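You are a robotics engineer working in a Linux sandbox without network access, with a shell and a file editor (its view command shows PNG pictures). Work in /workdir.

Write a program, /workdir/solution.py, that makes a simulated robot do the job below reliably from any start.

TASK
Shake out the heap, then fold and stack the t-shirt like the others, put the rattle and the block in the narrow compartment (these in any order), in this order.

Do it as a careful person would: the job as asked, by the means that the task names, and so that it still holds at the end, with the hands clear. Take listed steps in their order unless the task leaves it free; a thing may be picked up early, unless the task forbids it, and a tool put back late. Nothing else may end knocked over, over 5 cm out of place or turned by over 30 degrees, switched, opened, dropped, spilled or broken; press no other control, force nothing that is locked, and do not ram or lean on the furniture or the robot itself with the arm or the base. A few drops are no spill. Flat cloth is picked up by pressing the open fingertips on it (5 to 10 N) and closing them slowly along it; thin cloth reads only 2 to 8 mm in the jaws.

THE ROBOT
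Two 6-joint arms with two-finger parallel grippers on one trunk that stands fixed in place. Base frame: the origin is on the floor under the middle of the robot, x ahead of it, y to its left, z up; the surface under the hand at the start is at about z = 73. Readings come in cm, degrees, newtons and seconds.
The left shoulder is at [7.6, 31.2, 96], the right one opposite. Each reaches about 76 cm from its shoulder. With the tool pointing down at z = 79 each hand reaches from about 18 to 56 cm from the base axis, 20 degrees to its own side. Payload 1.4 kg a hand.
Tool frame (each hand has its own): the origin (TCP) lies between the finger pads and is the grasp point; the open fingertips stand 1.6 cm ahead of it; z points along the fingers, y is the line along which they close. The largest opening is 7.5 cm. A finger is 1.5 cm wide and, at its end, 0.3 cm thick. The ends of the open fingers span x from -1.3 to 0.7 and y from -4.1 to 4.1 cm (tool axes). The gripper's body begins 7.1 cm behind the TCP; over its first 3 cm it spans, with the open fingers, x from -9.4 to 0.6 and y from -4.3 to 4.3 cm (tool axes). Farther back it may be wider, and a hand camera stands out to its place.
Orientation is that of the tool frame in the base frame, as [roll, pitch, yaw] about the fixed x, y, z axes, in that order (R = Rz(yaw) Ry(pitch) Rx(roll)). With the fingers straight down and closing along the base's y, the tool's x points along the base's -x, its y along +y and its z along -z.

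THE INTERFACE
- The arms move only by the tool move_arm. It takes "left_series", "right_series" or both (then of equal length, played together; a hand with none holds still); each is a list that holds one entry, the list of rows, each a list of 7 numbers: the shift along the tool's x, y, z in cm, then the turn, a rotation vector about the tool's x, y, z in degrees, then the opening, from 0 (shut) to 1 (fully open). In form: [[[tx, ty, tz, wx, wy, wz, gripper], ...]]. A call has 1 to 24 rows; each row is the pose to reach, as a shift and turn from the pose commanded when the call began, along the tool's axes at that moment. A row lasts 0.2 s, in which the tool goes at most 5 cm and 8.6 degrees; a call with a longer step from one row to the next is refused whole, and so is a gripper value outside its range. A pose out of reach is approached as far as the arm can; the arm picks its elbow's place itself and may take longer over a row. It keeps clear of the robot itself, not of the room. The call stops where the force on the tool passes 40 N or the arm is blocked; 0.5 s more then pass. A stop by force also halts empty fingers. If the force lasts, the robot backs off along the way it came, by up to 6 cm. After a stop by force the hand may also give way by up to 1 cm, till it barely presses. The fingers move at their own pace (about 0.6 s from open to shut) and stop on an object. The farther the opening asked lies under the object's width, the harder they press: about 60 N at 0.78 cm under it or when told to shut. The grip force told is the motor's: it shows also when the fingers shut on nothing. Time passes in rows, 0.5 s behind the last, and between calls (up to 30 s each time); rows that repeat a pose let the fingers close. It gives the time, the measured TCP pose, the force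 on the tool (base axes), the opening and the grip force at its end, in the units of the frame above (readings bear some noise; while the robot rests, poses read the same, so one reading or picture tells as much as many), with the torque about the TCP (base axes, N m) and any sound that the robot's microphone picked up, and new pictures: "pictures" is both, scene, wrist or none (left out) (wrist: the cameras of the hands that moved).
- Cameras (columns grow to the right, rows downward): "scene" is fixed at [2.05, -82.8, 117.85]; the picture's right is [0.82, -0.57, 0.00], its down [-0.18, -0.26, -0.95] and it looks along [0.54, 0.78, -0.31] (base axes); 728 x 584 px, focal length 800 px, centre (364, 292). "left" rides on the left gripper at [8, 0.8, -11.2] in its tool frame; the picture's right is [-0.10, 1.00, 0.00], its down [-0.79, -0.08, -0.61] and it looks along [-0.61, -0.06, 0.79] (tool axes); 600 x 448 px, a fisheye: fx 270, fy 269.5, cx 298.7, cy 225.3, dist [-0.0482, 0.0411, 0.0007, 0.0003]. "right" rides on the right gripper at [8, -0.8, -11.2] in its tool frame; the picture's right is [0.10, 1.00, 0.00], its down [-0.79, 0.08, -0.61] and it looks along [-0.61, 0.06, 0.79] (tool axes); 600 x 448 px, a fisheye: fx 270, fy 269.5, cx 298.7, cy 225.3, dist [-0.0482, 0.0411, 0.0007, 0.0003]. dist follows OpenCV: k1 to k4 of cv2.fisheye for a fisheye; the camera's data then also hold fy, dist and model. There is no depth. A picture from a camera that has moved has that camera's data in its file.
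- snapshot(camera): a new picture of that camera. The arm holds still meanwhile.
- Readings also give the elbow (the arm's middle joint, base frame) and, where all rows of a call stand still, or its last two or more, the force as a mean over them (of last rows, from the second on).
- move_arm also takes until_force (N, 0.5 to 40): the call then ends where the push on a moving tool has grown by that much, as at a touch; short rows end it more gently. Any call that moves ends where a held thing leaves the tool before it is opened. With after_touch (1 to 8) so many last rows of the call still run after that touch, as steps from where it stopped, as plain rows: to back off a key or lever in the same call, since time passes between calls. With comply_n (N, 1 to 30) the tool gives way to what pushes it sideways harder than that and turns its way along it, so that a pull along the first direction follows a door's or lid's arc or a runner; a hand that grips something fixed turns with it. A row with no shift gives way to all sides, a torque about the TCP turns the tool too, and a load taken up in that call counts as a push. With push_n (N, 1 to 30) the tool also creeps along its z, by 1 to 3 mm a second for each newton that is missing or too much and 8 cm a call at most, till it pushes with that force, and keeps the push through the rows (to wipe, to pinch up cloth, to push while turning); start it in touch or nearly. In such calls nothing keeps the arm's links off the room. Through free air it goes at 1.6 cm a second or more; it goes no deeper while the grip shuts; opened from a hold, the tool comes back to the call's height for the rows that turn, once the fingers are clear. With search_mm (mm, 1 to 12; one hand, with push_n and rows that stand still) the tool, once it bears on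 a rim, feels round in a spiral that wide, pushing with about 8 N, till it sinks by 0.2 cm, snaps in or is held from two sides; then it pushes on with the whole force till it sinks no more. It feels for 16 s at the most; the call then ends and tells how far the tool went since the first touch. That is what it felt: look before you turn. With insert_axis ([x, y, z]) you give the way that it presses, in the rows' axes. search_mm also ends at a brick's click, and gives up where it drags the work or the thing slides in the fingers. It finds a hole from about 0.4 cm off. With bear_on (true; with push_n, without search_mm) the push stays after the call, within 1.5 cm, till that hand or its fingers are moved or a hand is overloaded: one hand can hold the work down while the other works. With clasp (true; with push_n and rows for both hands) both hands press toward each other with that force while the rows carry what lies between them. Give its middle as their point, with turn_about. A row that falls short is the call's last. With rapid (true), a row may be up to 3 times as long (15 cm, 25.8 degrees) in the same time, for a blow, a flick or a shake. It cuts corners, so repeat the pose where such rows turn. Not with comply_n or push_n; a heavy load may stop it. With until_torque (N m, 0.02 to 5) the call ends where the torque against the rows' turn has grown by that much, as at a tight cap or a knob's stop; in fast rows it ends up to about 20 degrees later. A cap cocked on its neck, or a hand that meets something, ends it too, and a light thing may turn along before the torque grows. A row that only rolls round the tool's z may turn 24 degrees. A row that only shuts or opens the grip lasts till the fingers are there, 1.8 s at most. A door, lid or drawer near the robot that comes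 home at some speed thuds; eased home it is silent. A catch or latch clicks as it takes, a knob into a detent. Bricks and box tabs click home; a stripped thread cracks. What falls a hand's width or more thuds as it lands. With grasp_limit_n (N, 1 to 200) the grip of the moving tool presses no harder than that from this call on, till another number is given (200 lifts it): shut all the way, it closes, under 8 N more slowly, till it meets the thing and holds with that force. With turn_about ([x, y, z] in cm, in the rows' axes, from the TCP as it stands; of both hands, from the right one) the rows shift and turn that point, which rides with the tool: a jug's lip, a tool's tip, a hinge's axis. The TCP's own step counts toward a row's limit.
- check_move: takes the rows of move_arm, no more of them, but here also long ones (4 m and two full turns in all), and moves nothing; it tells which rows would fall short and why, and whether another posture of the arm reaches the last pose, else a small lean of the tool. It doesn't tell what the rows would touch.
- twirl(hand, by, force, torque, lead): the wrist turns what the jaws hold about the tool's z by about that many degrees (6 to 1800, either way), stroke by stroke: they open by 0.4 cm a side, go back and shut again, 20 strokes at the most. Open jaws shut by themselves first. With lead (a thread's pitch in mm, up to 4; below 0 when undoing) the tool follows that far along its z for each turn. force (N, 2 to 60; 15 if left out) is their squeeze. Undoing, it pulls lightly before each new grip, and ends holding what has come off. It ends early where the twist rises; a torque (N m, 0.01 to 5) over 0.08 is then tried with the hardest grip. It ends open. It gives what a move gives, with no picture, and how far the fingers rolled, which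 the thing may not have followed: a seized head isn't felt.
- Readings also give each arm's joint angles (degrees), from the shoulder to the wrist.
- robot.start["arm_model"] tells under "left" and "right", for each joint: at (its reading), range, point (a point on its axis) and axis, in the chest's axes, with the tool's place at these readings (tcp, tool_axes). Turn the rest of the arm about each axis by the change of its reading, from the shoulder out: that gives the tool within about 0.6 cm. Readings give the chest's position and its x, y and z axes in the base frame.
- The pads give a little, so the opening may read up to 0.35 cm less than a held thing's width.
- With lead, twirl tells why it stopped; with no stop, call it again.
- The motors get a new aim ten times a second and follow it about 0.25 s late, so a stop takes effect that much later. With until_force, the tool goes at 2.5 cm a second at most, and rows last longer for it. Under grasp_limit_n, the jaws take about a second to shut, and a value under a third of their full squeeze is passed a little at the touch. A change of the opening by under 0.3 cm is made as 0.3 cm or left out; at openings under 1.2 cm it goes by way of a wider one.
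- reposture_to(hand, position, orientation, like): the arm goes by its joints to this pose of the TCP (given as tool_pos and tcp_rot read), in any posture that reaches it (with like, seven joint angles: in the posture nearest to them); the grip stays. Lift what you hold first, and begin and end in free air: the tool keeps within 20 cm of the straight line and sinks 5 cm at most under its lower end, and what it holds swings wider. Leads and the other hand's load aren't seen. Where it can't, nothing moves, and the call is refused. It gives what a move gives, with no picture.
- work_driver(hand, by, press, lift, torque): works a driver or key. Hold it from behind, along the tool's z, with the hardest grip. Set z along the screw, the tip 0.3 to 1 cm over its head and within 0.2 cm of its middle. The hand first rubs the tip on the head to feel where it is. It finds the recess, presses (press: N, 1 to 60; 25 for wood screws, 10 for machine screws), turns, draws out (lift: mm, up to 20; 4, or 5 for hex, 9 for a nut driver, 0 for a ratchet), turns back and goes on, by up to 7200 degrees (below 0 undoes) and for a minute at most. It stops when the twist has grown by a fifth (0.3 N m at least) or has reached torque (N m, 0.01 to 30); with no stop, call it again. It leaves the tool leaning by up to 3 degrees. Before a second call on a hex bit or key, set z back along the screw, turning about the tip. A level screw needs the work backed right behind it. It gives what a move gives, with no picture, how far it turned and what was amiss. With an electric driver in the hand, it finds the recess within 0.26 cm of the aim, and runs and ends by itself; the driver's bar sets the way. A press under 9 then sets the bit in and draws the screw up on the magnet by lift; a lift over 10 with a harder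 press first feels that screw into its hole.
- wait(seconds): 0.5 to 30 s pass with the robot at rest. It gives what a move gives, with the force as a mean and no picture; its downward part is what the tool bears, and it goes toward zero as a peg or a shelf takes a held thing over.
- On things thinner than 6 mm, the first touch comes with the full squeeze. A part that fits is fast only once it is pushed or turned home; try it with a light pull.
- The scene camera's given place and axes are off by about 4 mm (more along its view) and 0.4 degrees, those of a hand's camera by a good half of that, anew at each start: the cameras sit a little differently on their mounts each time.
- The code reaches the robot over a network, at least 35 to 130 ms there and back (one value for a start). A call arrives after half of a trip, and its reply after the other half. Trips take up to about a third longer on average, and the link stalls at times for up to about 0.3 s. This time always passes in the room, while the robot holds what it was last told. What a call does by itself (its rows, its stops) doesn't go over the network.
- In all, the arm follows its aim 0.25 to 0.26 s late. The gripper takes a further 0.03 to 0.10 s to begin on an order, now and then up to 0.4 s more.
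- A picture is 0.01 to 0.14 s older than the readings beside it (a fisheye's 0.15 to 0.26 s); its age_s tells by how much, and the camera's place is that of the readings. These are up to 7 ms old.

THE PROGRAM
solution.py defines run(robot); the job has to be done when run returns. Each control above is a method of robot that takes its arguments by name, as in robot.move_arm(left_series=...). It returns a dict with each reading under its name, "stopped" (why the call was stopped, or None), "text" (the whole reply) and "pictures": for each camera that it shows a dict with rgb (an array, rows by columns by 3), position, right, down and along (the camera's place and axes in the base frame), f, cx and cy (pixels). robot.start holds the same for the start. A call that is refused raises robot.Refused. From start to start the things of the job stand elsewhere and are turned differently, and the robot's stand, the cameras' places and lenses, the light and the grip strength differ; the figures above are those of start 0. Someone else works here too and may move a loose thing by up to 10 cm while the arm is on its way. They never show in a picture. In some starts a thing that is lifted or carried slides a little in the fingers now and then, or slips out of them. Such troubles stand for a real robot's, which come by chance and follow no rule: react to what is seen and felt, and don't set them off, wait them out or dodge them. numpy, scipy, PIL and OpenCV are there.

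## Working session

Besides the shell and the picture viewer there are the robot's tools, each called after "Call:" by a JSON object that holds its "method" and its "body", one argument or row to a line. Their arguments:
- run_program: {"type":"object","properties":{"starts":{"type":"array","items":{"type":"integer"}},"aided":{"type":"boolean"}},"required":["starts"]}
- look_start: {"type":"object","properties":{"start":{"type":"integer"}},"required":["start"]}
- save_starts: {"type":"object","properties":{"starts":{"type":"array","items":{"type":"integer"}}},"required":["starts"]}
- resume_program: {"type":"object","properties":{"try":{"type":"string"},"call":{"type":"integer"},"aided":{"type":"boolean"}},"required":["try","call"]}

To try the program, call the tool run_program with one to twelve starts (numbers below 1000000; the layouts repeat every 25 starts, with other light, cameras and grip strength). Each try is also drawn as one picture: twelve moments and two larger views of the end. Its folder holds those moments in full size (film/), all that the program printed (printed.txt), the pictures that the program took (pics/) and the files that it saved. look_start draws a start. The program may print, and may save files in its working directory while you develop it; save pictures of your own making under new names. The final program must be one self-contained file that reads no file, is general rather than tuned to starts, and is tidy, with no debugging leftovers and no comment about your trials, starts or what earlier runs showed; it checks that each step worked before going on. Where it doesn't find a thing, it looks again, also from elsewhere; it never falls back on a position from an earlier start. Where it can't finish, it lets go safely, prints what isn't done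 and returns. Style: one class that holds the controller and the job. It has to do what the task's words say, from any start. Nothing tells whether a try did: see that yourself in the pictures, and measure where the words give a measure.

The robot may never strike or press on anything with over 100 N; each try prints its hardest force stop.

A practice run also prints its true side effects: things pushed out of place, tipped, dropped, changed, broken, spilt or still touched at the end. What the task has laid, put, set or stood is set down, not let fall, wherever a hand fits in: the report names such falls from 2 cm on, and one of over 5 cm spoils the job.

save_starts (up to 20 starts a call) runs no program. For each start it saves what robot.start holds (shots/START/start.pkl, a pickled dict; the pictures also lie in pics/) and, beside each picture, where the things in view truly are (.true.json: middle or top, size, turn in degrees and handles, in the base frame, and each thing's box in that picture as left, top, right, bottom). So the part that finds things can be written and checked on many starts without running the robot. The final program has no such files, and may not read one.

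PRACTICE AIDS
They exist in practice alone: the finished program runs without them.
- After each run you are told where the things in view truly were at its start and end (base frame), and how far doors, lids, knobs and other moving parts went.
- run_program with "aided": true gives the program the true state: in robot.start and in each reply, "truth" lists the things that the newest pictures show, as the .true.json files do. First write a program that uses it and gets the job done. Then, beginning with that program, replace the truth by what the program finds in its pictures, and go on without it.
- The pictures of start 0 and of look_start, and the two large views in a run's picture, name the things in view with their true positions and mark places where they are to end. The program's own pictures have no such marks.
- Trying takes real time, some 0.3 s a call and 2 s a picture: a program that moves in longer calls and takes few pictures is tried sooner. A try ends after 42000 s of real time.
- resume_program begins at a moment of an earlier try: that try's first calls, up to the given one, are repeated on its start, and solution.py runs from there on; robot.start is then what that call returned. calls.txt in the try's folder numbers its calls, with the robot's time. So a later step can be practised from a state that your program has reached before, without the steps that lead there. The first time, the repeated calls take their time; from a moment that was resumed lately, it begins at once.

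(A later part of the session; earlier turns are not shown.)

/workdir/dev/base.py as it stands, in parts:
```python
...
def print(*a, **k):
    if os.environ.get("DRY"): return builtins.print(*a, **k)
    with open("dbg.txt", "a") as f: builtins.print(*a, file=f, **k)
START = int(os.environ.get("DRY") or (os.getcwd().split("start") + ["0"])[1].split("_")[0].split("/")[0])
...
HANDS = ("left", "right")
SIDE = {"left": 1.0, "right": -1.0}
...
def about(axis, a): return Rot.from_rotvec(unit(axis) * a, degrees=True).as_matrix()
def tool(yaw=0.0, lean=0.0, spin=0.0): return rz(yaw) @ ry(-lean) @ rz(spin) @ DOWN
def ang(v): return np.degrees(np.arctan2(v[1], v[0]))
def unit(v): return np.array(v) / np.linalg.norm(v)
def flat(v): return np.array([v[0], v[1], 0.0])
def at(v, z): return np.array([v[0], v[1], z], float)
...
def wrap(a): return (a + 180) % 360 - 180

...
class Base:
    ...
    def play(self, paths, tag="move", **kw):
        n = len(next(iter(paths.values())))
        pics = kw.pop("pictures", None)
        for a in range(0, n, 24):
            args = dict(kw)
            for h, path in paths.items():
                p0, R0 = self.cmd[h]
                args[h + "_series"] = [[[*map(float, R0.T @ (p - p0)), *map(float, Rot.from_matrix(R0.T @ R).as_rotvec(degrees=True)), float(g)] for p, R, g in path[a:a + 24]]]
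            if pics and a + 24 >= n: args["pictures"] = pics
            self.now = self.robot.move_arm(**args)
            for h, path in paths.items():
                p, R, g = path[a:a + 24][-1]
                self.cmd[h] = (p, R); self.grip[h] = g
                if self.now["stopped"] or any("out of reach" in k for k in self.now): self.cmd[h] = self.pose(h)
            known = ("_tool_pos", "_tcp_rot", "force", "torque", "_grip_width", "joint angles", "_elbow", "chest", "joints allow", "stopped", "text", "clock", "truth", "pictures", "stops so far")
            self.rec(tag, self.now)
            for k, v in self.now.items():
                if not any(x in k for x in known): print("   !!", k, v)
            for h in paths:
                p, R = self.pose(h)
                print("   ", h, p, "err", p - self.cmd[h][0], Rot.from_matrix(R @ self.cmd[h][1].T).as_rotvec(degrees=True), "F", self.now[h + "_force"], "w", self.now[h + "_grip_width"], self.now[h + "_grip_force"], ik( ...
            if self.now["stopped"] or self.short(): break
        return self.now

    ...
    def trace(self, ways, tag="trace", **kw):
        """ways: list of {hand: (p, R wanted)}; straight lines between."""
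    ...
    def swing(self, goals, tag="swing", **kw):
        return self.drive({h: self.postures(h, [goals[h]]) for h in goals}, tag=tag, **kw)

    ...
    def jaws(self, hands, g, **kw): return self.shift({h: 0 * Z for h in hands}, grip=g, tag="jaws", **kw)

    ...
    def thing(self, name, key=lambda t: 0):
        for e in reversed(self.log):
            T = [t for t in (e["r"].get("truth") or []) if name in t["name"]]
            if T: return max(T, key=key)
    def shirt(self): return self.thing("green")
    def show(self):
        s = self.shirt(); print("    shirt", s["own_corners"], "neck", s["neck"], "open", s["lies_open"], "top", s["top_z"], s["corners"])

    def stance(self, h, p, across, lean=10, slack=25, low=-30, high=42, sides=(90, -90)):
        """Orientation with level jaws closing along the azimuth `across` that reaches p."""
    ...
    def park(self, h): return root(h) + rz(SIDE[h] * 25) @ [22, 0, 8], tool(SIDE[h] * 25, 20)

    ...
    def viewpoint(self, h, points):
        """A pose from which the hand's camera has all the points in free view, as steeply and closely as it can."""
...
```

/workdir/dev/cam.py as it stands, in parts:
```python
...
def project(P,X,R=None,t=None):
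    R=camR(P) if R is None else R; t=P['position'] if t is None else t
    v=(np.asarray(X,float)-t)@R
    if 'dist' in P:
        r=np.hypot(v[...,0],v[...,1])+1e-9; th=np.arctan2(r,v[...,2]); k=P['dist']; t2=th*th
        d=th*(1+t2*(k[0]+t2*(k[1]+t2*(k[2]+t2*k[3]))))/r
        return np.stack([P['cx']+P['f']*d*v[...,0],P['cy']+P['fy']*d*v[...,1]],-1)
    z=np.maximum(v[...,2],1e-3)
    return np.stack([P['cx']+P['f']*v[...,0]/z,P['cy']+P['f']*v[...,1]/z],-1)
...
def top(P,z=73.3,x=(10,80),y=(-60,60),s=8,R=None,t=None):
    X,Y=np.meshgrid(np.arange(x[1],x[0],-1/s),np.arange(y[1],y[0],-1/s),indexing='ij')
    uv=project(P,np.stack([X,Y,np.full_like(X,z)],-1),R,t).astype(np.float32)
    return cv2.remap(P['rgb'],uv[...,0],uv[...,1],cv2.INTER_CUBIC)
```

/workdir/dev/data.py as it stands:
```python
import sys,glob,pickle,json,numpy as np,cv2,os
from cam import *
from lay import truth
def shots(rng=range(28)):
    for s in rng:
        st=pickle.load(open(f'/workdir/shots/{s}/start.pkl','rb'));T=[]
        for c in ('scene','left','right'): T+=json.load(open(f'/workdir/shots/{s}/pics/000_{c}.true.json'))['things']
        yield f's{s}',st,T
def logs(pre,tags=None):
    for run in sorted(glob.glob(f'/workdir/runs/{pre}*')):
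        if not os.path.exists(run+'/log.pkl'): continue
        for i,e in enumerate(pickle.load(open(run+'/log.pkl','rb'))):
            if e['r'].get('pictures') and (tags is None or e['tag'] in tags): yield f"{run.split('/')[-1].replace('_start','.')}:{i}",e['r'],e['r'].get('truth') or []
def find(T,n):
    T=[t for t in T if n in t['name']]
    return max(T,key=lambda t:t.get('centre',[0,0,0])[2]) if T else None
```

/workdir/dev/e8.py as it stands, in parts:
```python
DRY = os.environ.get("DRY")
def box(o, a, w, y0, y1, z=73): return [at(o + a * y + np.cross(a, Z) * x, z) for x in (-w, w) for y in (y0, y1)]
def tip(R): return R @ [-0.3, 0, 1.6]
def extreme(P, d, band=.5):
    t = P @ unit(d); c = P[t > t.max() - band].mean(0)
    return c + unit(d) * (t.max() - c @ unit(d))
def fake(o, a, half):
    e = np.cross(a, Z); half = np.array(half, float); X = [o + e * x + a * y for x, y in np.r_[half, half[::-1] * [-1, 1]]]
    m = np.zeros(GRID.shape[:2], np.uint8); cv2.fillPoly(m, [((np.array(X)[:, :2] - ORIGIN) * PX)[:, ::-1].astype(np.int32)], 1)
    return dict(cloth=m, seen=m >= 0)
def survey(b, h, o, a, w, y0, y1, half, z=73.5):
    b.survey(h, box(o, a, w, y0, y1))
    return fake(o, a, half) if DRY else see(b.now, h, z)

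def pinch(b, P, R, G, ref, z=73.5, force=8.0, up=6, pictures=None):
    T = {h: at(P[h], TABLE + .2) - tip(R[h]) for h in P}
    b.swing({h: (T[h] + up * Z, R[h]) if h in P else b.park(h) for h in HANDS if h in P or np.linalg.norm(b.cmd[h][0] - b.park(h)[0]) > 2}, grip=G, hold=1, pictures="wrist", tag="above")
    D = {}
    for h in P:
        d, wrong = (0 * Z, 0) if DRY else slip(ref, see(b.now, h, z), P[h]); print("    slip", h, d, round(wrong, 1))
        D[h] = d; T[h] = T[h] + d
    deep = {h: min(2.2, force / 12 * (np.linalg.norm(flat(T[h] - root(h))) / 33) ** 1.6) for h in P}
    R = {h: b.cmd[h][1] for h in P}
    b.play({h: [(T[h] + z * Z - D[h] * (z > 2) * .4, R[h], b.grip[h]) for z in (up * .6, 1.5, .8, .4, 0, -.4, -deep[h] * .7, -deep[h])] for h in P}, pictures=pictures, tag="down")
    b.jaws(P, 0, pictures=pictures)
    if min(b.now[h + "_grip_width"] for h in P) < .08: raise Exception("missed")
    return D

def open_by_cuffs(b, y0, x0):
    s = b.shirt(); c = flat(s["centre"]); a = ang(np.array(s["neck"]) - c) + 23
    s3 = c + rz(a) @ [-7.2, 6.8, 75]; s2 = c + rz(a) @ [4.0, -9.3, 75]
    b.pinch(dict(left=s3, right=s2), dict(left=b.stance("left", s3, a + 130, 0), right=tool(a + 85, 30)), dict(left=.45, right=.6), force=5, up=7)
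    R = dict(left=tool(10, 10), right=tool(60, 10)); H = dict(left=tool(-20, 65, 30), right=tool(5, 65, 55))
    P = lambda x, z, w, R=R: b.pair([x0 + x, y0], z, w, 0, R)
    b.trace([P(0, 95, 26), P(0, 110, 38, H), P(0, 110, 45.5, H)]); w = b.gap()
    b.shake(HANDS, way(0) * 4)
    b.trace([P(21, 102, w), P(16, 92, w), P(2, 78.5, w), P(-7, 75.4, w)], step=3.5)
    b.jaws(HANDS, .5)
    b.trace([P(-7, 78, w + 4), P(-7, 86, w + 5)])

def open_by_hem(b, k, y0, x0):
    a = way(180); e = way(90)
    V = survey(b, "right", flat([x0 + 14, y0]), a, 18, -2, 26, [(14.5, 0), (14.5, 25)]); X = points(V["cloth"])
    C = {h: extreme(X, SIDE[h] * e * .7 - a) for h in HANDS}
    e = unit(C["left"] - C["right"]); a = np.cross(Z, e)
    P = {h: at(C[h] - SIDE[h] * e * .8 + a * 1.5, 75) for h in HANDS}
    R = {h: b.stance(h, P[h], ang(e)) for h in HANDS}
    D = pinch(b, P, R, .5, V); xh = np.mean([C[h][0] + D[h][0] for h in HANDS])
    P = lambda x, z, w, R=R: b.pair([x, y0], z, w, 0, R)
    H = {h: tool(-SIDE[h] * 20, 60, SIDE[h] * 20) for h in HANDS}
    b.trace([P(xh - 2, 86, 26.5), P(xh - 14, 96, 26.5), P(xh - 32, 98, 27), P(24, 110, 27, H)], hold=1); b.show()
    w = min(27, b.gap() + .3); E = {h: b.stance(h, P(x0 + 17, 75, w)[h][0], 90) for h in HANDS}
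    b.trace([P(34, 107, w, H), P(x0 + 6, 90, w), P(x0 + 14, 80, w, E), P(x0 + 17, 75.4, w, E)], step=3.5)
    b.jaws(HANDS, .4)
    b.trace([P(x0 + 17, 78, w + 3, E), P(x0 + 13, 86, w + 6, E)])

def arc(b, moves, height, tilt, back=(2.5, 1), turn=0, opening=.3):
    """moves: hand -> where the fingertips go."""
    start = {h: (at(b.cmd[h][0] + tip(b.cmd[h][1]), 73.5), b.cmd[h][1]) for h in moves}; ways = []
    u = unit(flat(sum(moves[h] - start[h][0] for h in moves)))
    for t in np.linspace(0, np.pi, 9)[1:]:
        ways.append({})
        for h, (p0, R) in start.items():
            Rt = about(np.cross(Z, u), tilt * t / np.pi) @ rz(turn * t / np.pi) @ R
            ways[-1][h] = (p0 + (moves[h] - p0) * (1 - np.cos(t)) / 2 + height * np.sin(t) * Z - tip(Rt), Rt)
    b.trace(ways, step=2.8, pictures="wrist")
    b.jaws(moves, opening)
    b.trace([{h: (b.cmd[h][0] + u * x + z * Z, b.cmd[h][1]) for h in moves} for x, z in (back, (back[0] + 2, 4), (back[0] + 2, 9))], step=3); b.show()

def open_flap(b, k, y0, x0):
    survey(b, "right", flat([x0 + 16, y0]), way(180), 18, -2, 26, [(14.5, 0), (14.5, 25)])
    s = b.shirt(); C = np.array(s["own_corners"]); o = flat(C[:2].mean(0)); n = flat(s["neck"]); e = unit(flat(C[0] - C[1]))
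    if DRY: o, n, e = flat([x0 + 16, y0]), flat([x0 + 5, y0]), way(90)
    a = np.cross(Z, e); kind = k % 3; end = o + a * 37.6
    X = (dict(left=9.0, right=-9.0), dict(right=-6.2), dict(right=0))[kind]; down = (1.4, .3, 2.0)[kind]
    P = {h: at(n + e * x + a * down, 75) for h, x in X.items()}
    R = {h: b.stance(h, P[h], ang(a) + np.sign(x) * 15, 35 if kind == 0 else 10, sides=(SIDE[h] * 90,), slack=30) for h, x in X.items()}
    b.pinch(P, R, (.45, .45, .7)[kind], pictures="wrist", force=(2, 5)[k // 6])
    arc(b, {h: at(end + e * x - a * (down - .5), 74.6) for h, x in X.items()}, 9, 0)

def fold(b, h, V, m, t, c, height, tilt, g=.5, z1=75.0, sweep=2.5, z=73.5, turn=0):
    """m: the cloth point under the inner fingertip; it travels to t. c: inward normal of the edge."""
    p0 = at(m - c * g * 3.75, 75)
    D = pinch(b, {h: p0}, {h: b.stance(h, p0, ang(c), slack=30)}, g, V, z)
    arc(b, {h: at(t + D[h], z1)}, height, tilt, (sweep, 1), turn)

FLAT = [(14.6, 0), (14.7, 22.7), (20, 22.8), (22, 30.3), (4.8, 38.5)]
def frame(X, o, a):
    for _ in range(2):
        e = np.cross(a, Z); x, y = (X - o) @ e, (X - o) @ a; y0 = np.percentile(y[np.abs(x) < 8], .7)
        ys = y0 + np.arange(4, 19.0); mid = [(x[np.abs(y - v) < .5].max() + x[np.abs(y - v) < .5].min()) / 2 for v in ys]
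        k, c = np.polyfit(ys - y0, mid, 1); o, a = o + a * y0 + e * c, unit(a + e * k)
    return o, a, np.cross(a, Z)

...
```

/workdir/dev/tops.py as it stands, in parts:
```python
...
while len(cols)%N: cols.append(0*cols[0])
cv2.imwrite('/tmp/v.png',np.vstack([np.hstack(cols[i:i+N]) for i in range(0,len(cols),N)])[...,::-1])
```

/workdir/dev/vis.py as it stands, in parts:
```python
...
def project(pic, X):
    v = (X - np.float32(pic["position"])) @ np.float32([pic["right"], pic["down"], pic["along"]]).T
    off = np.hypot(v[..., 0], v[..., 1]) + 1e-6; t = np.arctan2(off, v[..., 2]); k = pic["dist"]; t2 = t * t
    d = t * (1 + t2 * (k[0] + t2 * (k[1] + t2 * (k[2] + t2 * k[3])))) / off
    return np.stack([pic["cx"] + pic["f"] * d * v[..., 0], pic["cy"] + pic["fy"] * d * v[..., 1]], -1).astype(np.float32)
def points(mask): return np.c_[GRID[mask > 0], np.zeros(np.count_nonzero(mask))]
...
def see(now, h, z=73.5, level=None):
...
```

```bash
cd /workdir/dev; cat > seq.py <<'E'
"""seq.py RUN starts(comma) [first] [count] [half]: one row of rectified views per start"""
import sys,pickle,cv2,numpy as np
from cam import *
first=int(sys.argv[3]) if len(sys.argv)>3 else 0; N=int(sys.argv[4]) if len(sys.argv)>4 else 7; half=float(sys.argv[5]) if len(sys.argv)>5 else 25
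S=sys.argv[2].split(','); per=2 if N<=4 and len(S)>3 else 1; W=min(400,1920//(N*per)); rows=[]
for s in S:
    col=[]
    for i,e in enumerate(pickle.load(open(f'/workdir/runs/{sys.argv[1]}_start{s}/log.pkl','rb'))):
        Ps=[P for k,P in (e['r'].get('pictures') or {}).items() if k!='scene']
        if e['tag']=='view' and Ps:
            t=[t for t in e['r'].get('truth') or [] if 'green' in t['name']];c=t[0]['centre'] if t else e.get('at',[45,0,73])
            P=min(Ps,key=lambda P:np.linalg.norm(np.array(P['position'][:2])-c[:2]))
            im=top(P,z=c[2]+.3,x=(c[0]-half,c[0]+half),y=(c[1]-half,c[1]+half),s=W/2/half)[:W,:W].astype(float);im=np.clip(im*140/max(30,np.median(im)),0,255).astype(np.uint8)
            cv2.putText(im,f'{s}:{i}',(2,14),0,.5,(255,0,0),1);col.append(im)
    col=col[first:][:N]; rows.append(np.hstack(col+[np.zeros((W,W,3),np.uint8)]*(N-len(col))))
while len(rows)%per: rows.append(0*rows[0])
cv2.imwrite('/tmp/v.png',np.vstack([np.hstack(rows[i:i+per]) for i in range(0,len(rows),per)])[...,::-1])
E
python seq.py 012 47,122,147,197,297 0 7; for s in 22 47 72 97 122 147 172 197 222 247 272 297; do echo -n "$s: "; grep -A2 -E "^[0-9]+ jaws" ../runs/012_start$s/dbg.txt | grep -o "w 0[0-9.]* " | tr '\n' ' '; grep -h slip ../runs/012_start$s/dbg.txt | sed 's/ 0\. \]/]/; s/ *slip//' | tr '\n' ' '; echo; done
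```

```text
22: w 0.25  w 0.21  w 0.21  w 0.23   left [-1.2  0.8 ] 1.1  right [-0.4  0.6 ] 0.8 
47: w 0.27  w 0.19  w 0.24  w 0.32  w 0.27  w 0.0   left [-0.4  1.4 ] 1.5  right [-1.   0.4 ] 0.9  right [-1.8  0.4 ] 0.5 
72: w 0.23  w 0.2  w 0.32   left [-0.8  0.2 ] 1.9  right [0.8 0.6] 0.8 
97: w 0.27  w 0.23  w 0.23  w 0.27   left [-0.8  0.8 ] 1.2  right [-0.8  0.4 ] 0.8 
122: w 0.27  w 0.18  w 0.0  w 0.27  w 0.21  w 0.21  w 0.42  w 0.3  w 0.0   left [0.  0.8] 1.6  right [-1.2 -0.2 ] 1.0  right [-1.8  1.6 ] 0.9  left [-0.2  1.4 ] 3.0  right [ 0.  -1.2 ] 1.8  left [2.6 0.6] 2.3 
147: w 0.21  w 0.17  w 0.21  w 0.21  w 0.21  w 0.17  w 0.32  w 0.35  w 0.0   left [-0.8  0.4 ] 1.0  right [-1.8 -0.2 ] 1.1  right [-1.6  0.6 ] 1.3  left [-0.6  1.  ] 1.1  right [ 0.4 -1.6 ] 2.9  left [ 1.6 -2.  ] 3.9 
172: w 0.26  w 0.18  w 0.23  w 0.22   left [-1.   1.2 ] 1.3  right [-0.6  0.6 ] 0.7 
197: w 0.21  w 0.2  w 0.59  w 0.27  w 0.3  w 0.17  w 0.2  w 0.29  w 0.0   left [0.  1.6] 1.4  right [-0.6  0.8 ] 0.8  right [-1.8  1.2 ] 0.9  left [-0.6  1.6 ] 1.6  right [ 0.6 -1.6 ] 1.2  left [ 1.2 -0.6 ] 2.4 
222: w 0.2  w 0.16  w 0.39   left [-1.   0.2 ] 2.1  right [0.6 0.6] 1.9 
247: w 0.22  w 0.18  w 0.22  w 0.33   left [-1.4  0.6 ] 0.9  right [-1.2 -0.4 ] 0.7 
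272: w 0.22  w 0.2  w 0.17  w 0.25  w 0.22  w 0.34  w 0.2  w 0.34  w 0.0   left [0.2 1.2] 0.9  right [-0.2  0.8 ] 1.0  right [-1.6  1.4 ] 1.5  left [-0.6  1.4 ] 0.8  right [ 0.4 -0.8 ] 0.4  left [ 2.6 -1.  ] 9.4 
297: w 0.26  w 0.19  w 0.48  w 0.29  w 0.22  w 0.22  w 0.22  w 0.38  w 0.29  w 0.29  w 0.16   left [-0.4  1.  ] 1.6  right [-1.6  1.4 ] 2.3  right [-1.6  1.4 ] 0.7  left [-2.  -0.2 ] 0.7  right [-1.6  0.2 ] 1.6  left [0.2 0. ] 3.1  right [ 0.4 -1.2 ] 3.9  right [ 0.  -0.6 ] 0.0 
```

View /tmp/v.png

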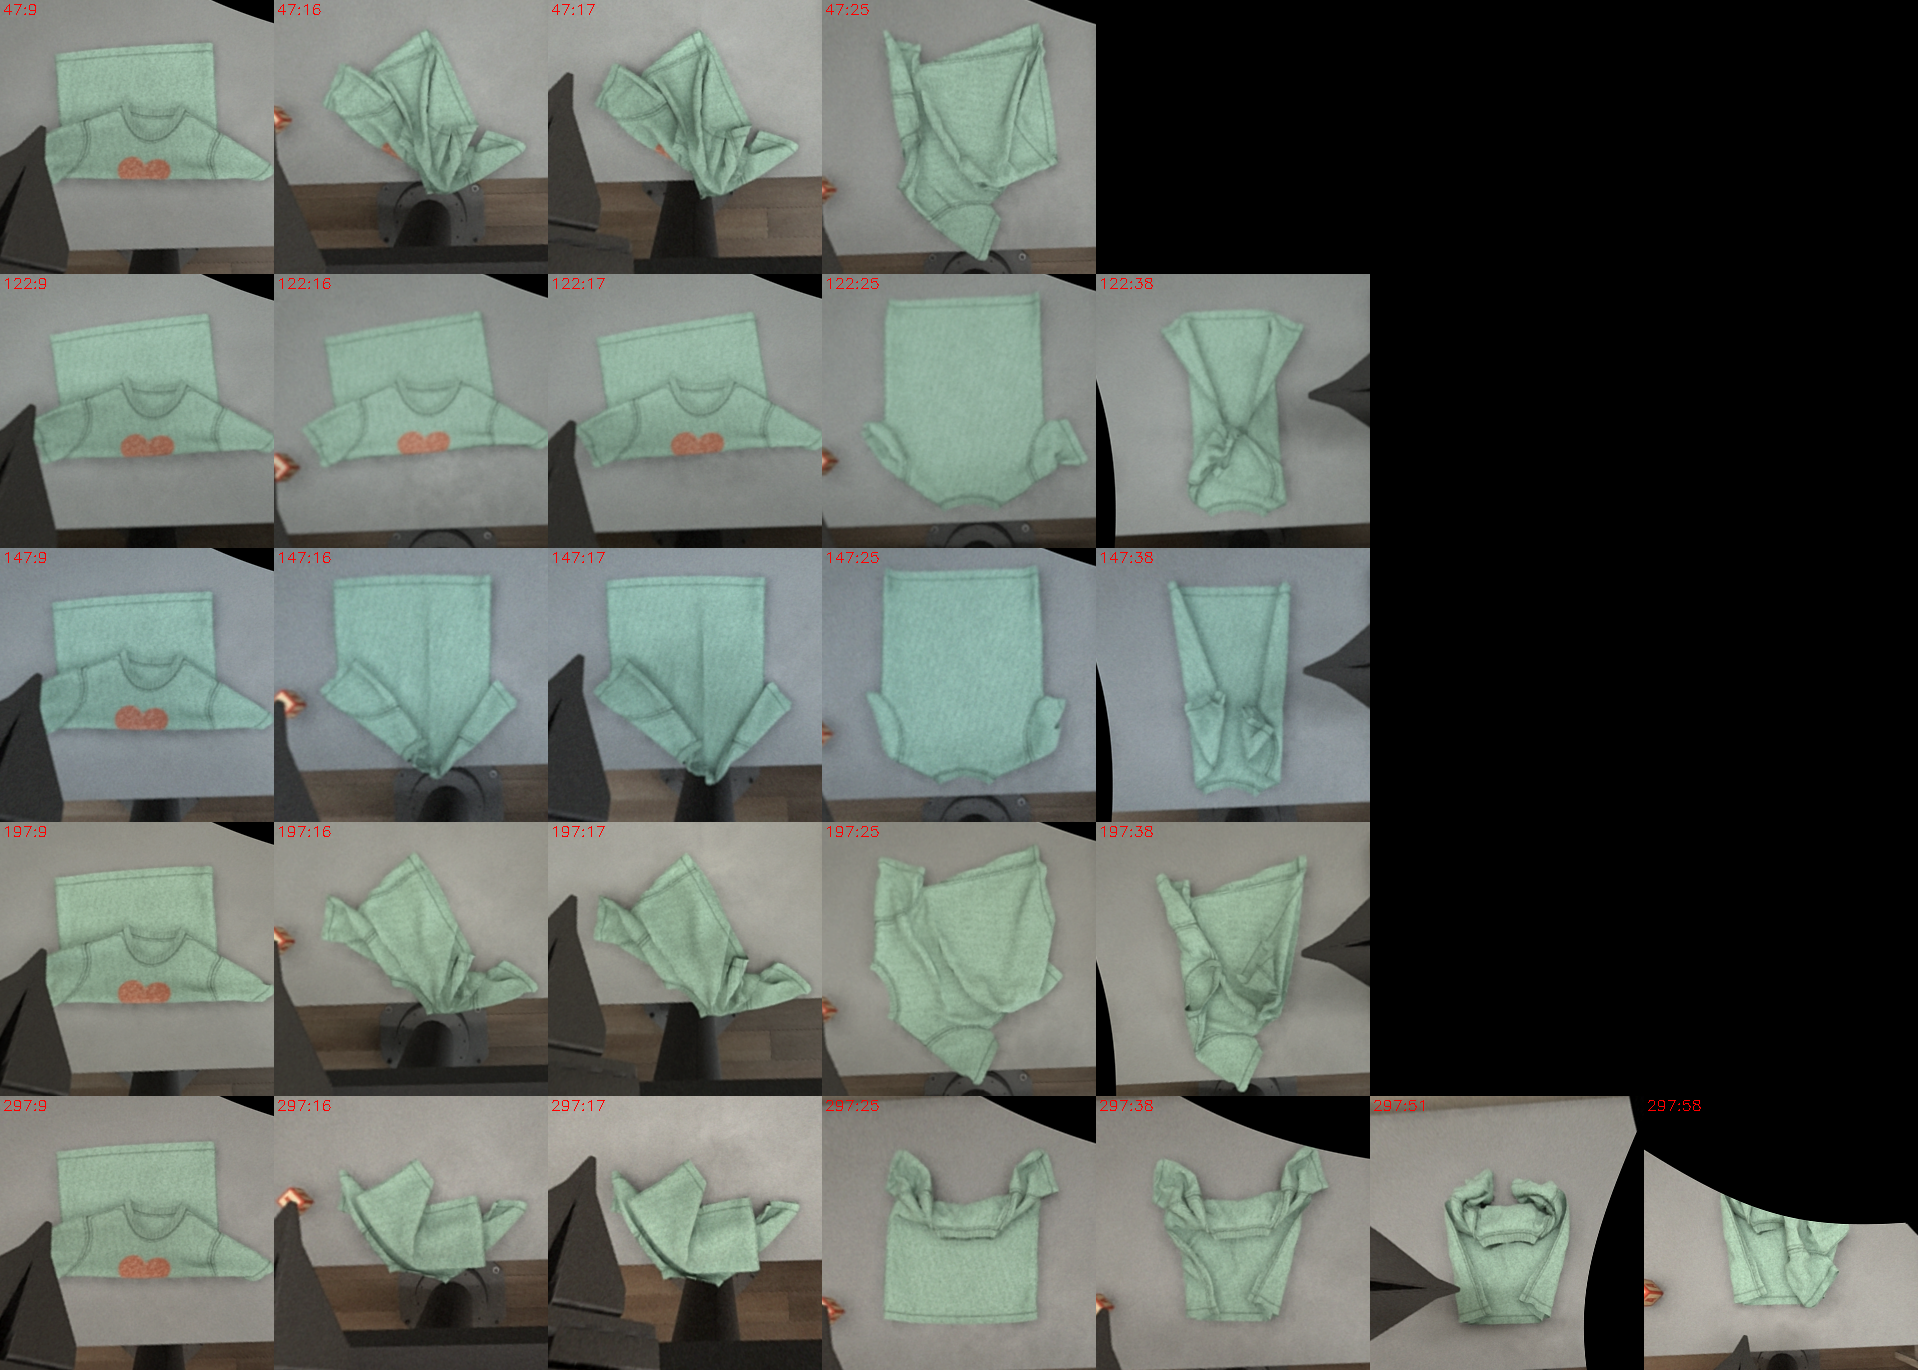

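```bash
cd /workdir/dev; cat > tab.py <<'E'
from data import *
import time
way=lambda a:np.array([np.cos(np.radians(a)),np.sin(np.radians(a)),0])
def edge_score(pic,angs,offs,heap):
    L=np.log(cv2.GaussianBlur(pic['rgb'].astype(np.float32),(0,0),1.2)+6); H,W=L.shape[:2]
    ok=np.ones((H,W),np.uint8)
    if 'dist' in pic: ok[:]=0; cv2.circle(ok,(299,225),290,1,-1); ok[185:,130:470]=0
    out=[]
    for a in angs:
        n,t=way(a),way(a+90)
        X=offs[:,None,None]*n+(heap@t+np.arange(-45,46,1.0))[None,:,None]*t+[0,0,73]
        uv=project(pic,X).astype(np.float32); e=np.array(pic['position']); hid=np.zeros(X.shape[:2],bool)
        for z in (80,86):
            B=X+(e-X)*(z-73)/(e[2]-73); hid|=(B[...,0]<17.5)&(np.abs(B[...,1])<44.5)
        V=cv2.remap(L,uv,None,cv2.INTER_LINEAR); good=(cv2.remap(ok,uv,None,cv2.INTER_NEAREST)>0)&~hid
        d=V[4:]-V[:-4]; g=good[4:]&good[:-4]
        near=(np.clip(d[...,2],-.3,.3)*g).mean(1); far=(np.minimum(np.abs(d[...,1])+2*np.abs(d[...,0]-d[...,2]),.2)*g).mean(1)
        out.append([near,far])
    return np.array(out)
ims=[];S=2.6;x=(-20,100);y=(-85,65);res={}
for n,st,T in shots(range(25)):
    heap=np.array(find(T,'green')['centre'])*[1,1,0];angs=np.arange(-60,30,1.);offs=np.arange(0,110,.5);t=time.time()
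    sc={c:edge_score(st['pictures'][c],angs,offs,heap) for c in ('scene','right','left')}
    s=sc['scene']; o=offs[2:-2]; d=np.array([heap@way(a) for a in angs])[:,None]-o
    near=np.where((d>8)&(d<44),s[:,0],0); far=np.where((d<-8)&(d>-44),s[:,1],0)
    sm=lambda a:cv2.GaussianBlur(a,(0,0),1.5,sigmaY=.5)
    i,j=np.unravel_index(sm(near).argmax(),near.shape); k,l=np.unravel_index(sm(far).argmax(),far.shape)
    r=np.where((d>8)&(d<44),sc['right'][:,0],0); m,q=np.unravel_index(sm(r).argmax(),r.shape)
    print(n,'near',angs[i],o[j],round(near[i,j],2),'far',angs[k],o[l],round(far[k,l],2),'right',angs[m],o[q],round(r[m,q],2),np.round(st['pictures']['scene']['position']),round(time.time()-t,1))
    im=st['pictures']['scene']['rgb'].copy()
    for a,v in ((angs[i],o[j]),(angs[k],o[l])):
        X=v*way(a)+(heap@way(a+90)+np.arange(-45,46,4.0))[:,None]*way(a+90)+[0,0,73]
        for p in project(st['pictures']['scene'],X): cv2.circle(im,tuple(np.clip(p,-99,999).astype(int)),3,(255,0,0),-1)
    cv2.putText(im,n,(4,40),0,1.3,(255,0,0),3);ims.append(cv2.resize(im,(274,220),interpolation=cv2.INTER_AREA))
ims+=[0*ims[0]]*3
cv2.imwrite('/tmp/v.png',np.vstack([np.hstack(ims[i:i+7]) for i in range(0,28,7)])[...,::-1])
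E
python tab.py
```

```text
s0 near -1.0 26.0 0.21 far 0.0 79.0 0.19 right -2.0 27.5 0.27 [  2. -83. 118.] 0.7
s1 near 3.0 23.5 0.23 far 1.0 83.0 0.2 right 2.0 30.0 0.24 [  29. -102.  112.] 0.6
s2 near 2.0 14.0 0.09 far 1.0 68.0 0.2 right 4.0 17.5 0.1 [  -0. -109.  120.] 0.7
s3 near -21.0 21.0 0.08 far -1.0 69.0 0.2 right 11.0 18.5 0.09 [  -2. -101.  119.] 0.6
s4 near -46.0 31.5 0.19 far -60.0 55.5 0.13 right -43.0 30.0 0.11 [120.  35. 118.] 0.7
s5 near 0.0 25.5 0.3 far 0.0 78.5 0.2 right 2.0 25.0 0.3 [  47. -110.  132.] 0.7
s6 near -60.0 17.5 0.16 far -55.0 59.0 0.1 right 29.0 3.5 0.1 [107.  38. 118.] 0.7
s7 near 18.0 9.5 0.1 far 0.0 74.5 0.2 right 1.0 20.0 0.27 [  45. -101.  112.] 0.7
s8 near -45.0 26.0 0.18 far -43.0 78.0 0.14 right -48.0 26.5 0.14 [102.  37. 135.] 0.7
s9 near -46.0 14.0 0.24 far -45.0 68.0 0.19 right -44.0 17.5 0.21 [140.  68. 131.] 0.6
s10 near -46.0 30.0 0.22 far -22.0 63.0 0.1 right -43.0 31.0 0.17 [ 88.  62. 116.] 0.6
s11 near 1.0 22.0 0.27 far -18.0 44.5 0.12 right -2.0 20.5 0.29 [ 46.  97. 118.] 0.5
s12 near 0.0 25.5 0.29 far 0.0 77.5 0.2 right -2.0 26.0 0.27 [   5. -127.  121.] 0.4
s13 near -45.0 27.0 0.24 far -20.0 58.5 0.14 right -46.0 25.0 0.16 [116.  36. 114.] 0.4
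s14 near -11.0 23.5 0.09 far 0.0 68.0 0.2 right 2.0 17.5 0.15 [  -4. -138.  141.] 0.5
s15 near -60.0 8.5 0.18 far -44.0 78.0 0.19 right -45.0 26.0 0.15 [126.  62. 144.] 0.5
s16 near -5.0 28.0 0.14 far 0.0 78.0 0.2 right 0.0 27.0 0.24 [   0. -111.  123.] 0.6
s17 near 0.0 25.5 0.3 far 0.0 77.0 0.16 right -3.0 26.5 0.29 [ 32.  96. 131.] 0.5
s18 near 0.0 26.0 0.3 far 3.0 78.0 0.15 right 1.0 24.5 0.3 [ 67.  99. 106.] 0.5
s19 near -42.0 27.5 0.17 far -44.0 78.0 0.16 right -43.0 26.0 0.14 [ 86.  59. 123.] 0.6
s20 near -46.0 26.0 0.25 far -45.0 79.0 0.2 right -48.0 25.5 0.14 [142.  48. 131.] 0.5
s21 near -34.0 24.5 0.08 far 1.0 66.5 0.2 right -33.0 28.0 0.07 [-25. -93. 124.] 0.5
s22 near 2.0 24.5 0.21 far -1.0 79.0 0.2 right 3.0 24.5 0.3 [  67. -101.  126.] 0.5
s23 near 1.0 26.5 0.26 far -60.0 51.0 0.1 right -1.0 24.5 0.27 [ 43. 104. 115.] 0.5
s24 near 1.0 17.0 0.08 far 0.0 68.0 0.19 right -10.0 20.0 0.04 [-23.  99. 119.] 0.5
```

View /tmp/v.png

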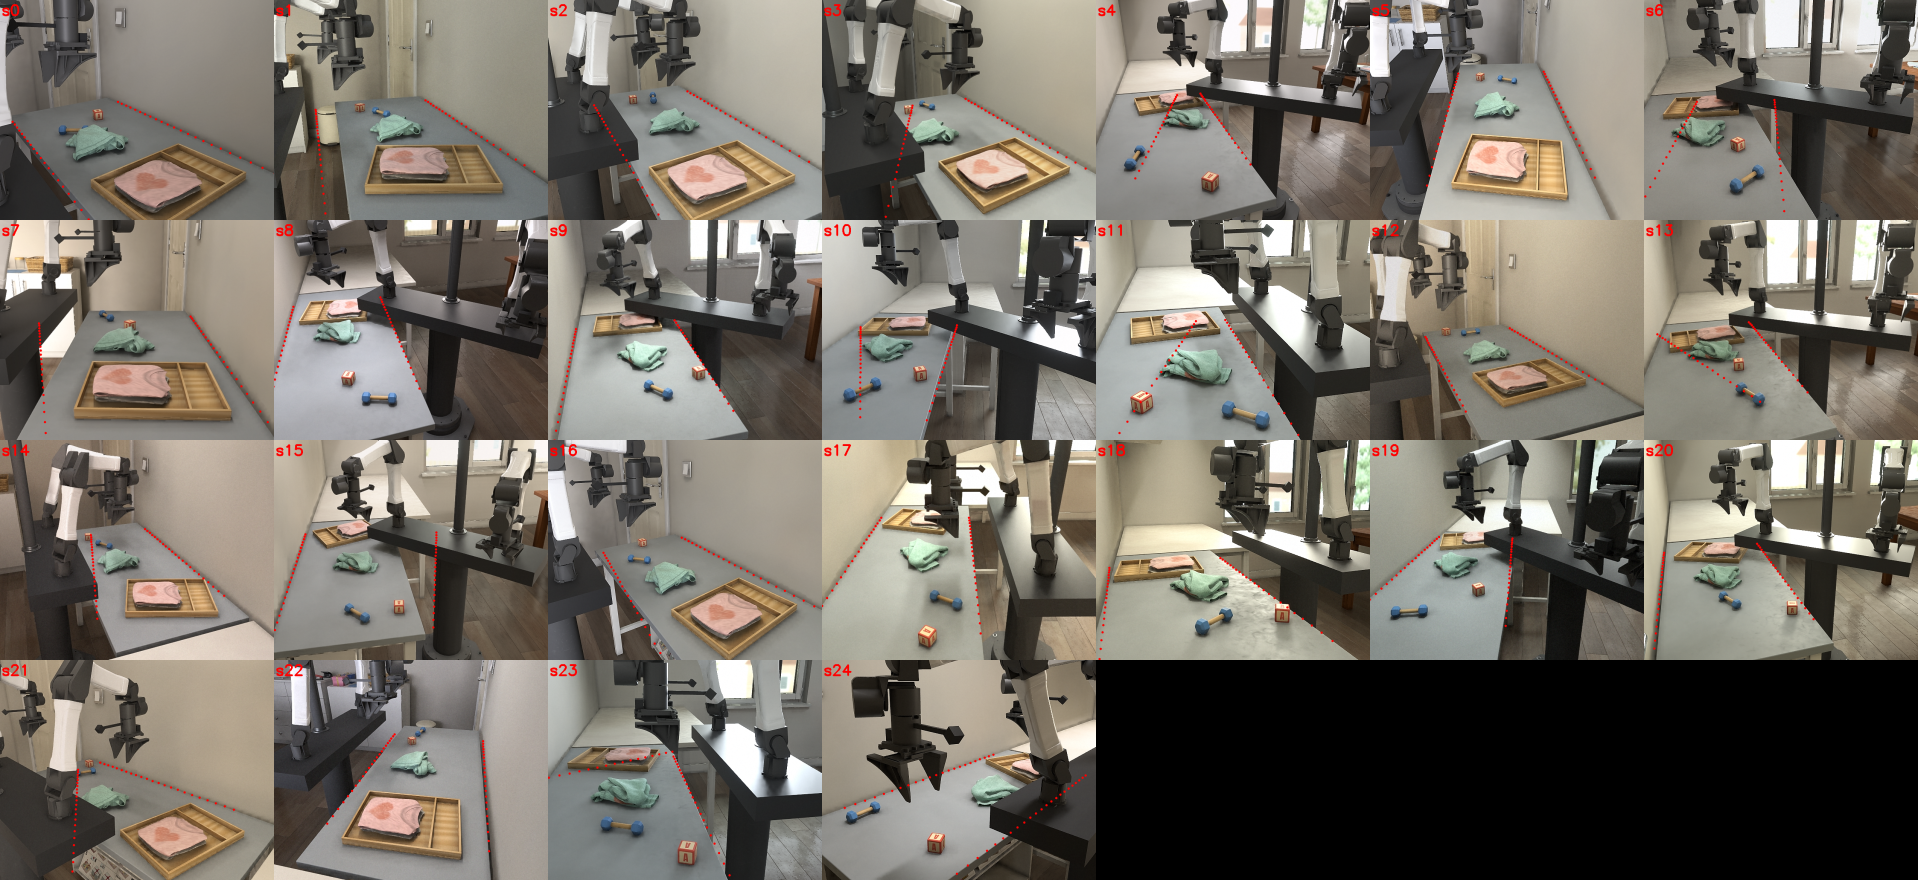

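```bash
cd /workdir/dev; sed -i "s/P=min(Ps,key=lambda P:np.linalg.norm(np.array(P\['position'\]\[:2\])-c\[:2\]))/P=min(Ps,key=lambda P:np.linalg.norm(np.array(P['position'][:2])-c[:2])-P['position'][2])/" seq.py; python - <<'E'
s=open('base.py').read()
s=s.replace('''        n = len(next(iter(paths.values())))
        pics =''','''        fine = {h: [] for h in paths}; last = {h: self.cmd[h] for h in paths}
        for row in zip(*paths.values()):
            turns = {h: Rot.from_matrix(R @ last[h][1].T).as_rotvec() for h, (p, R, g) in zip(paths, row)}
            m = 1 if kw.get("rapid") else 1 + int(max(max(np.linalg.norm(p - last[h][0]) / 4.95, np.linalg.norm(turns[h]) / .149) for h, (p, R, g) in zip(paths, row)))
            for h, (p, R, g) in zip(paths, row):
                fine[h] += [(last[h][0] + (p - last[h][0]) * t, Rot.from_rotvec(turns[h] * t).as_matrix() @ last[h][1], g) for t in np.arange(1, m + 1) / m]; last[h] = (p, R)
        paths = fine; n = len(next(iter(paths.values())))
        pics =''')
open('base.py','w').write(s)
s=open('e8.py').read()
i=s.index("def open_by_hem"); j=s.index("def arc("); s=s[:i]+s[j:]
i=s.index("def open_flap"); j=s.index("def fold("); s=s[:i]+s[j:]
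s=s[:s.index("def frame(")]
s=s.replace("P(21, 102, w), P(16, 92, w), P(2, 78.5, w), P(-7, 75.4, w)","P(22.5, 102, w), P(18, 92, w), P(4, 78.5, w), P(-5, 75.4, w)").replace("P(-7, 78, w + 4), P(-7, 86, w + 5)","P(-5, 78, w + 3), P(-5, 86, w + 4)")
s+='''def frame(X, o, a, upto=19):
    for _ in range(2):
        e = np.cross(a, Z); x, y = (X - o) @ e, (X - o) @ a; y0 = np.percentile(y[np.abs(x) < 8], .7)
        ys = y0 + np.arange(3.0, upto); mid = [(x[np.abs(y - v) < .5].max() + x[np.abs(y - v) < .5].min()) / 2 for v in ys]
        k, c = np.polyfit(ys - y0, mid, 1); o, a = o + a * y0 + e * c, unit(a + e * k)
    return o, a, np.cross(a, Z)

def job(b):
    k = START // 25
    y0, x0 = -6, 47; b.wall = (way(0), 77)
    open_by_cuffs(b, y0, x0)
    o, a = flat([x0 + 17, y0]), way(180)
    post = b.viewpoint("right", box(o, a, 20, 0, 39))
    def look(half, z=73.5):
        b.swing({h: post if h == "right" else b.park(h) for h in HANDS if h == "right" or np.linalg.norm(b.cmd[h][0] - b.park(h)[0]) > 2}, grip=0.0, hold=1, pictures="wrist", tag="view"); b.show()
        V = fake(o, a, half) if DRY else see(b.now, "right", z)
        return V, points(V["cloth"])
    V, X = look([(14.5, 0), (14.5, 14), (22, 17), (22, 24)])
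    o, a, e = frame(X, o, a, 10); x, y = (X - o) @ e, (X - o) @ a
    P = {h: o + e * SIDE[h] * 17.5 + a * (y[np.abs(x - SIDE[h] * 17.5) < .4].min() + .9) for h in HANDS}; print("   tops", P)
    R = {h: b.stance(h, at(P[h], 75), ang(a) + SIDE[h] * 15, 20, sides=(SIDE[h] * 90,), slack=30) for h in HANDS}
    D = pinch(b, P, R, .55, V)
    arc(b, {h: at(o + e * SIDE[h] * 17.7 + a * 35.5 + D[h], 74.3) for h in HANDS}, (8, 13)[k // 6], 45)
    V, X = look(FLAT)
    if b.shirt()["lies_open"] < .85 and not DRY: return
    o, a, e = frame(X, o, a); print("frame", o, ang(a), ((X - o) @ a).max())
    def sleeve(h, V, X):
        s = SIDE[h]; n = unit(s * e * .97 - a * .26); S = X[((X - o) @ a > 14) & (s * (X - o) @ e > 15.5)]
        m = extreme(S, n, 2.5) - n * 3.0; x, y = s * (m - o) @ e, (m - o) @ a; print("    sleeve", x, y)
        fold(b, h, V, m, o + e * s * .4 + a * (27.5, 26)[k // 6], -n, 7, 50, z1=75.2 + .6 * (h == "left"))
    def corner(h, X): return extreme(X[(X - o) @ a < 12], SIDE[h] * e - a * .45)
    def hem(h, V, X, first):
        s = SIDE[h]; C = corner(h, X)
        side = a if first else unit(o + a * 22 + e * s * 3.5 - C); inw = -s * np.cross(side, Z); print("    corner", s * (C - o) @ e, (C - o) @ a)
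        g = .5 if first else .8; depth = 2.8 if first else 3.8
        fold(b, h, V, C + side * 2 + inw * depth, o + a * (4 if first else 2) + e * s * (depth - 1.3), inw, 5, 45, g=g, z1=75 + .4 * (h == "left"), sweep=1.5, turn=0 if first else wrap(ang(a) - ang(side)))
    order, kind = k % 2, k // 2 % 3; FAN = [(7, 0), (13.5, 3), (8, 16), (9, 37)]; STRIP = [(6.5, 0), (9.3, 36.5), (4.8, 38.5)]
    if order == 0:
        sleeve("right", V, X); sleeve("left", V, X)
        if kind < 2:
            for h in ("right", "left"): hem(h, *look(FAN, 74), False)
    else:
        for h in ("right", "left"):
            if h == "left": V, X = look(FLAT)
            hem(h, V, X, True); sleeve(h, *look(FLAT))
    V, X = look(FAN if (order, kind) == (0, 2) else STRIP, 74)
    y = (X - o) @ a; n = X[y > y.max() - 6].mean(0); m = X[y < y.min() + 6].mean(0); a = unit(n - m); e = np.cross(a, Z)
    m, n = extreme(X, -a, 6), extreme(X, a, 6); o = m; over = kind == 1 or (order, kind) == (1, 2)
    if not over:
        S = X[(X - m) @ a < 4.5]; g = .65 if kind == 0 else 1.0
        P = {h: (extreme(S, SIDE[h] * e, 1.5) if kind == 0 else corner(h, X)) - SIDE[h] * e * (g * 3.75 - 1) for h in HANDS}
        P = {h: p + a * (2 - (p - m) @ a) * (1 if kind == 0 else .5) for h, p in P.items()}
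        R = {h: b.stance(h, at(P[h], 75), ang(-a) - SIDE[h] * 35, 36, sides=(0,), slack=30) for h in HANDS}
        D = pinch(b, P, R, g, V, 74, pictures="wrist")
        R1 = {h: tool(ang(-a) - SIDE[h] * 95, 40) for h in HANDS}; ways = []; W = min(8.5, np.linalg.norm(P["left"] - P["right"]) / 2 + .8)
        for t in np.linspace(0, np.pi, 9)[1:]:
            f = (1 - np.cos(t)) / 2; ways.append({})
            for h in HANDS:
                Rt = Rot.from_rotvec(Rot.from_matrix(R1[h] @ R[h].T).as_rotvec() * f).as_matrix() @ R[h]
                p0, p1 = at(m + a * 2 + e * SIDE[h] * W + D[h], 73.5), at(n - a * 5 + e * SIDE[h] * W + D[h], 75.3)
                ways[-1][h] = (p0 + (p1 - p0) * f + 14 * np.sin(t) * Z - tip(Rt), Rt)
        b.trace(ways, step=3, pictures="wrist")
        b.jaws(HANDS, .4)
        b.trace([{h: (b.cmd[h][0] + a * 5 + Z * z + SIDE[h] * e * z, b.cmd[h][1]) for h in HANDS} for z in (.5, 10)], step=2.5)
    elif kind == 1:
        x, y = (X - n) @ e, (X - n) @ a
        P = {h: n + e * SIDE[h] * 7 + a * (y[np.abs(x - SIDE[h] * 7) < .5].max() - 1.5) for h in HANDS}
        R = {h: b.stance(h, at(P[h], 75), ang(-a) - SIDE[h] * 100, 36, sides=(0,), slack=30) for h in HANDS}
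        D = pinch(b, P, R, .65, V, 74, pictures="wrist")
        arc(b, {h: at(m + a * 1 + e * SIDE[h] * 7.3 + D[h], 75.3) for h in HANDS}, 14, 0, (4, .5), opening=.4)
    else: fold(b, "right", V, n - a * 5.5, m + a * 2, -a, 14, 20, g=.9, z1=75.8, z=74, sweep=4)
    V, X = look([(8.5, 18), (9, 37)] if not over else [(9, -1), (8.5, 18)], 74.5); h = "right"
    if over: a, e = -a, -e
    m = extreme(X, -a, 5); p = m + a * 1.6
    R = tool(ang(e if over else -e), 0); hold = np.array([-.6, 0, .6])
    G = lambda p, R: {h: (p - R @ hold, R)}
    pinch(b, {h: at(p + R @ ([-.3, 0, 1.6] - hold), 75)}, {h: R}, 1.0, V, 74.5, up=8, force=6, pictures="wrist")
    b.trace([G(at(p + a * 4, 85), R), G(at(p + a * 10, 98), R)], step=3)
    pile = b.thing("compartment"); f = way(pile["yaw"] + 90); c = flat(pile["top"]) - 17.8 * f
    R = tool(ang(f) - 90, 0); T = lambda t: about(np.cross(f, Z), t) @ R
    b.trace([G(at(c + f * 11, 99), T(10))], step=3, hold=3, pictures="scene"); b.show()
    t = 50
    b.trace([G(at(c + f * 8, 95), T(15)), G(at(c - f * 1, 89), T(.7 * t)), G(at(c - f * 6, 83.5), T(t)), G(at(c - f * 8, 80.7), T(t))], step=2.5, pictures="both"); b.show()
    b.jaws([h], .4)
    p, R = b.cmd[h]
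    b.trace([{h: (p - f * 5 + Z, R)}, {h: (p - f * 6 + 11 * Z, R)}], step=3)
    b.survey(h, box(c, f, 13, -13, 13, 78), "both")
'''
open('e9.py','w').write(s)
E
cat base.py vis.py e9.py > ../solution.py; for s in 22 47 72 97 122 147; do echo $s; python dry.py $s | grep -E "IK|Error|line|FLAP|view.*clock" | tail -4; done
```

```text
22
36 view wall 1.1 clock 81.2 stop None
43 view wall 1.2 clock 99.4 stop None
50 view wall 1.5 clock 117.4 stop None
60 view wall 1.7 clock 144.2 stop None
47
37 view wall 1.2 clock 86.6 stop None
44 view wall 1.3 clock 105.0 stop None
51 view wall 1.6 clock 123.0 stop None
61 view wall 1.9 clock 149.8 stop None
72
36 view wall 1.3 clock 81.2 stop None
43 view wall 1.5 clock 99.4 stop None
50 view wall 1.7 clock 117.2 stop None
60 view wall 2.0 clock 143.6 stop None
97
37 view wall 1.2 clock 86.6 stop None
44 view wall 1.4 clock 105.0 stop None
51 view wall 1.7 clock 122.8 stop None
61 view wall 2.0 clock 149.2 stop None
122
16 view wall 0.8 clock 35.4 stop None
29 view wall 1.2 clock 64.4 stop None
36 view wall 1.5 clock 82.0 stop None
46 view wall 1.8 clock 108.8 stop None
147
37 view wall 1.4 clock 86.6 stop None
44 view wall 1.5 clock 105.0 stop None
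51 view wall 1.7 clock 120.2 stop None
61 view wall 2.0 clock 146.6 stop None
```

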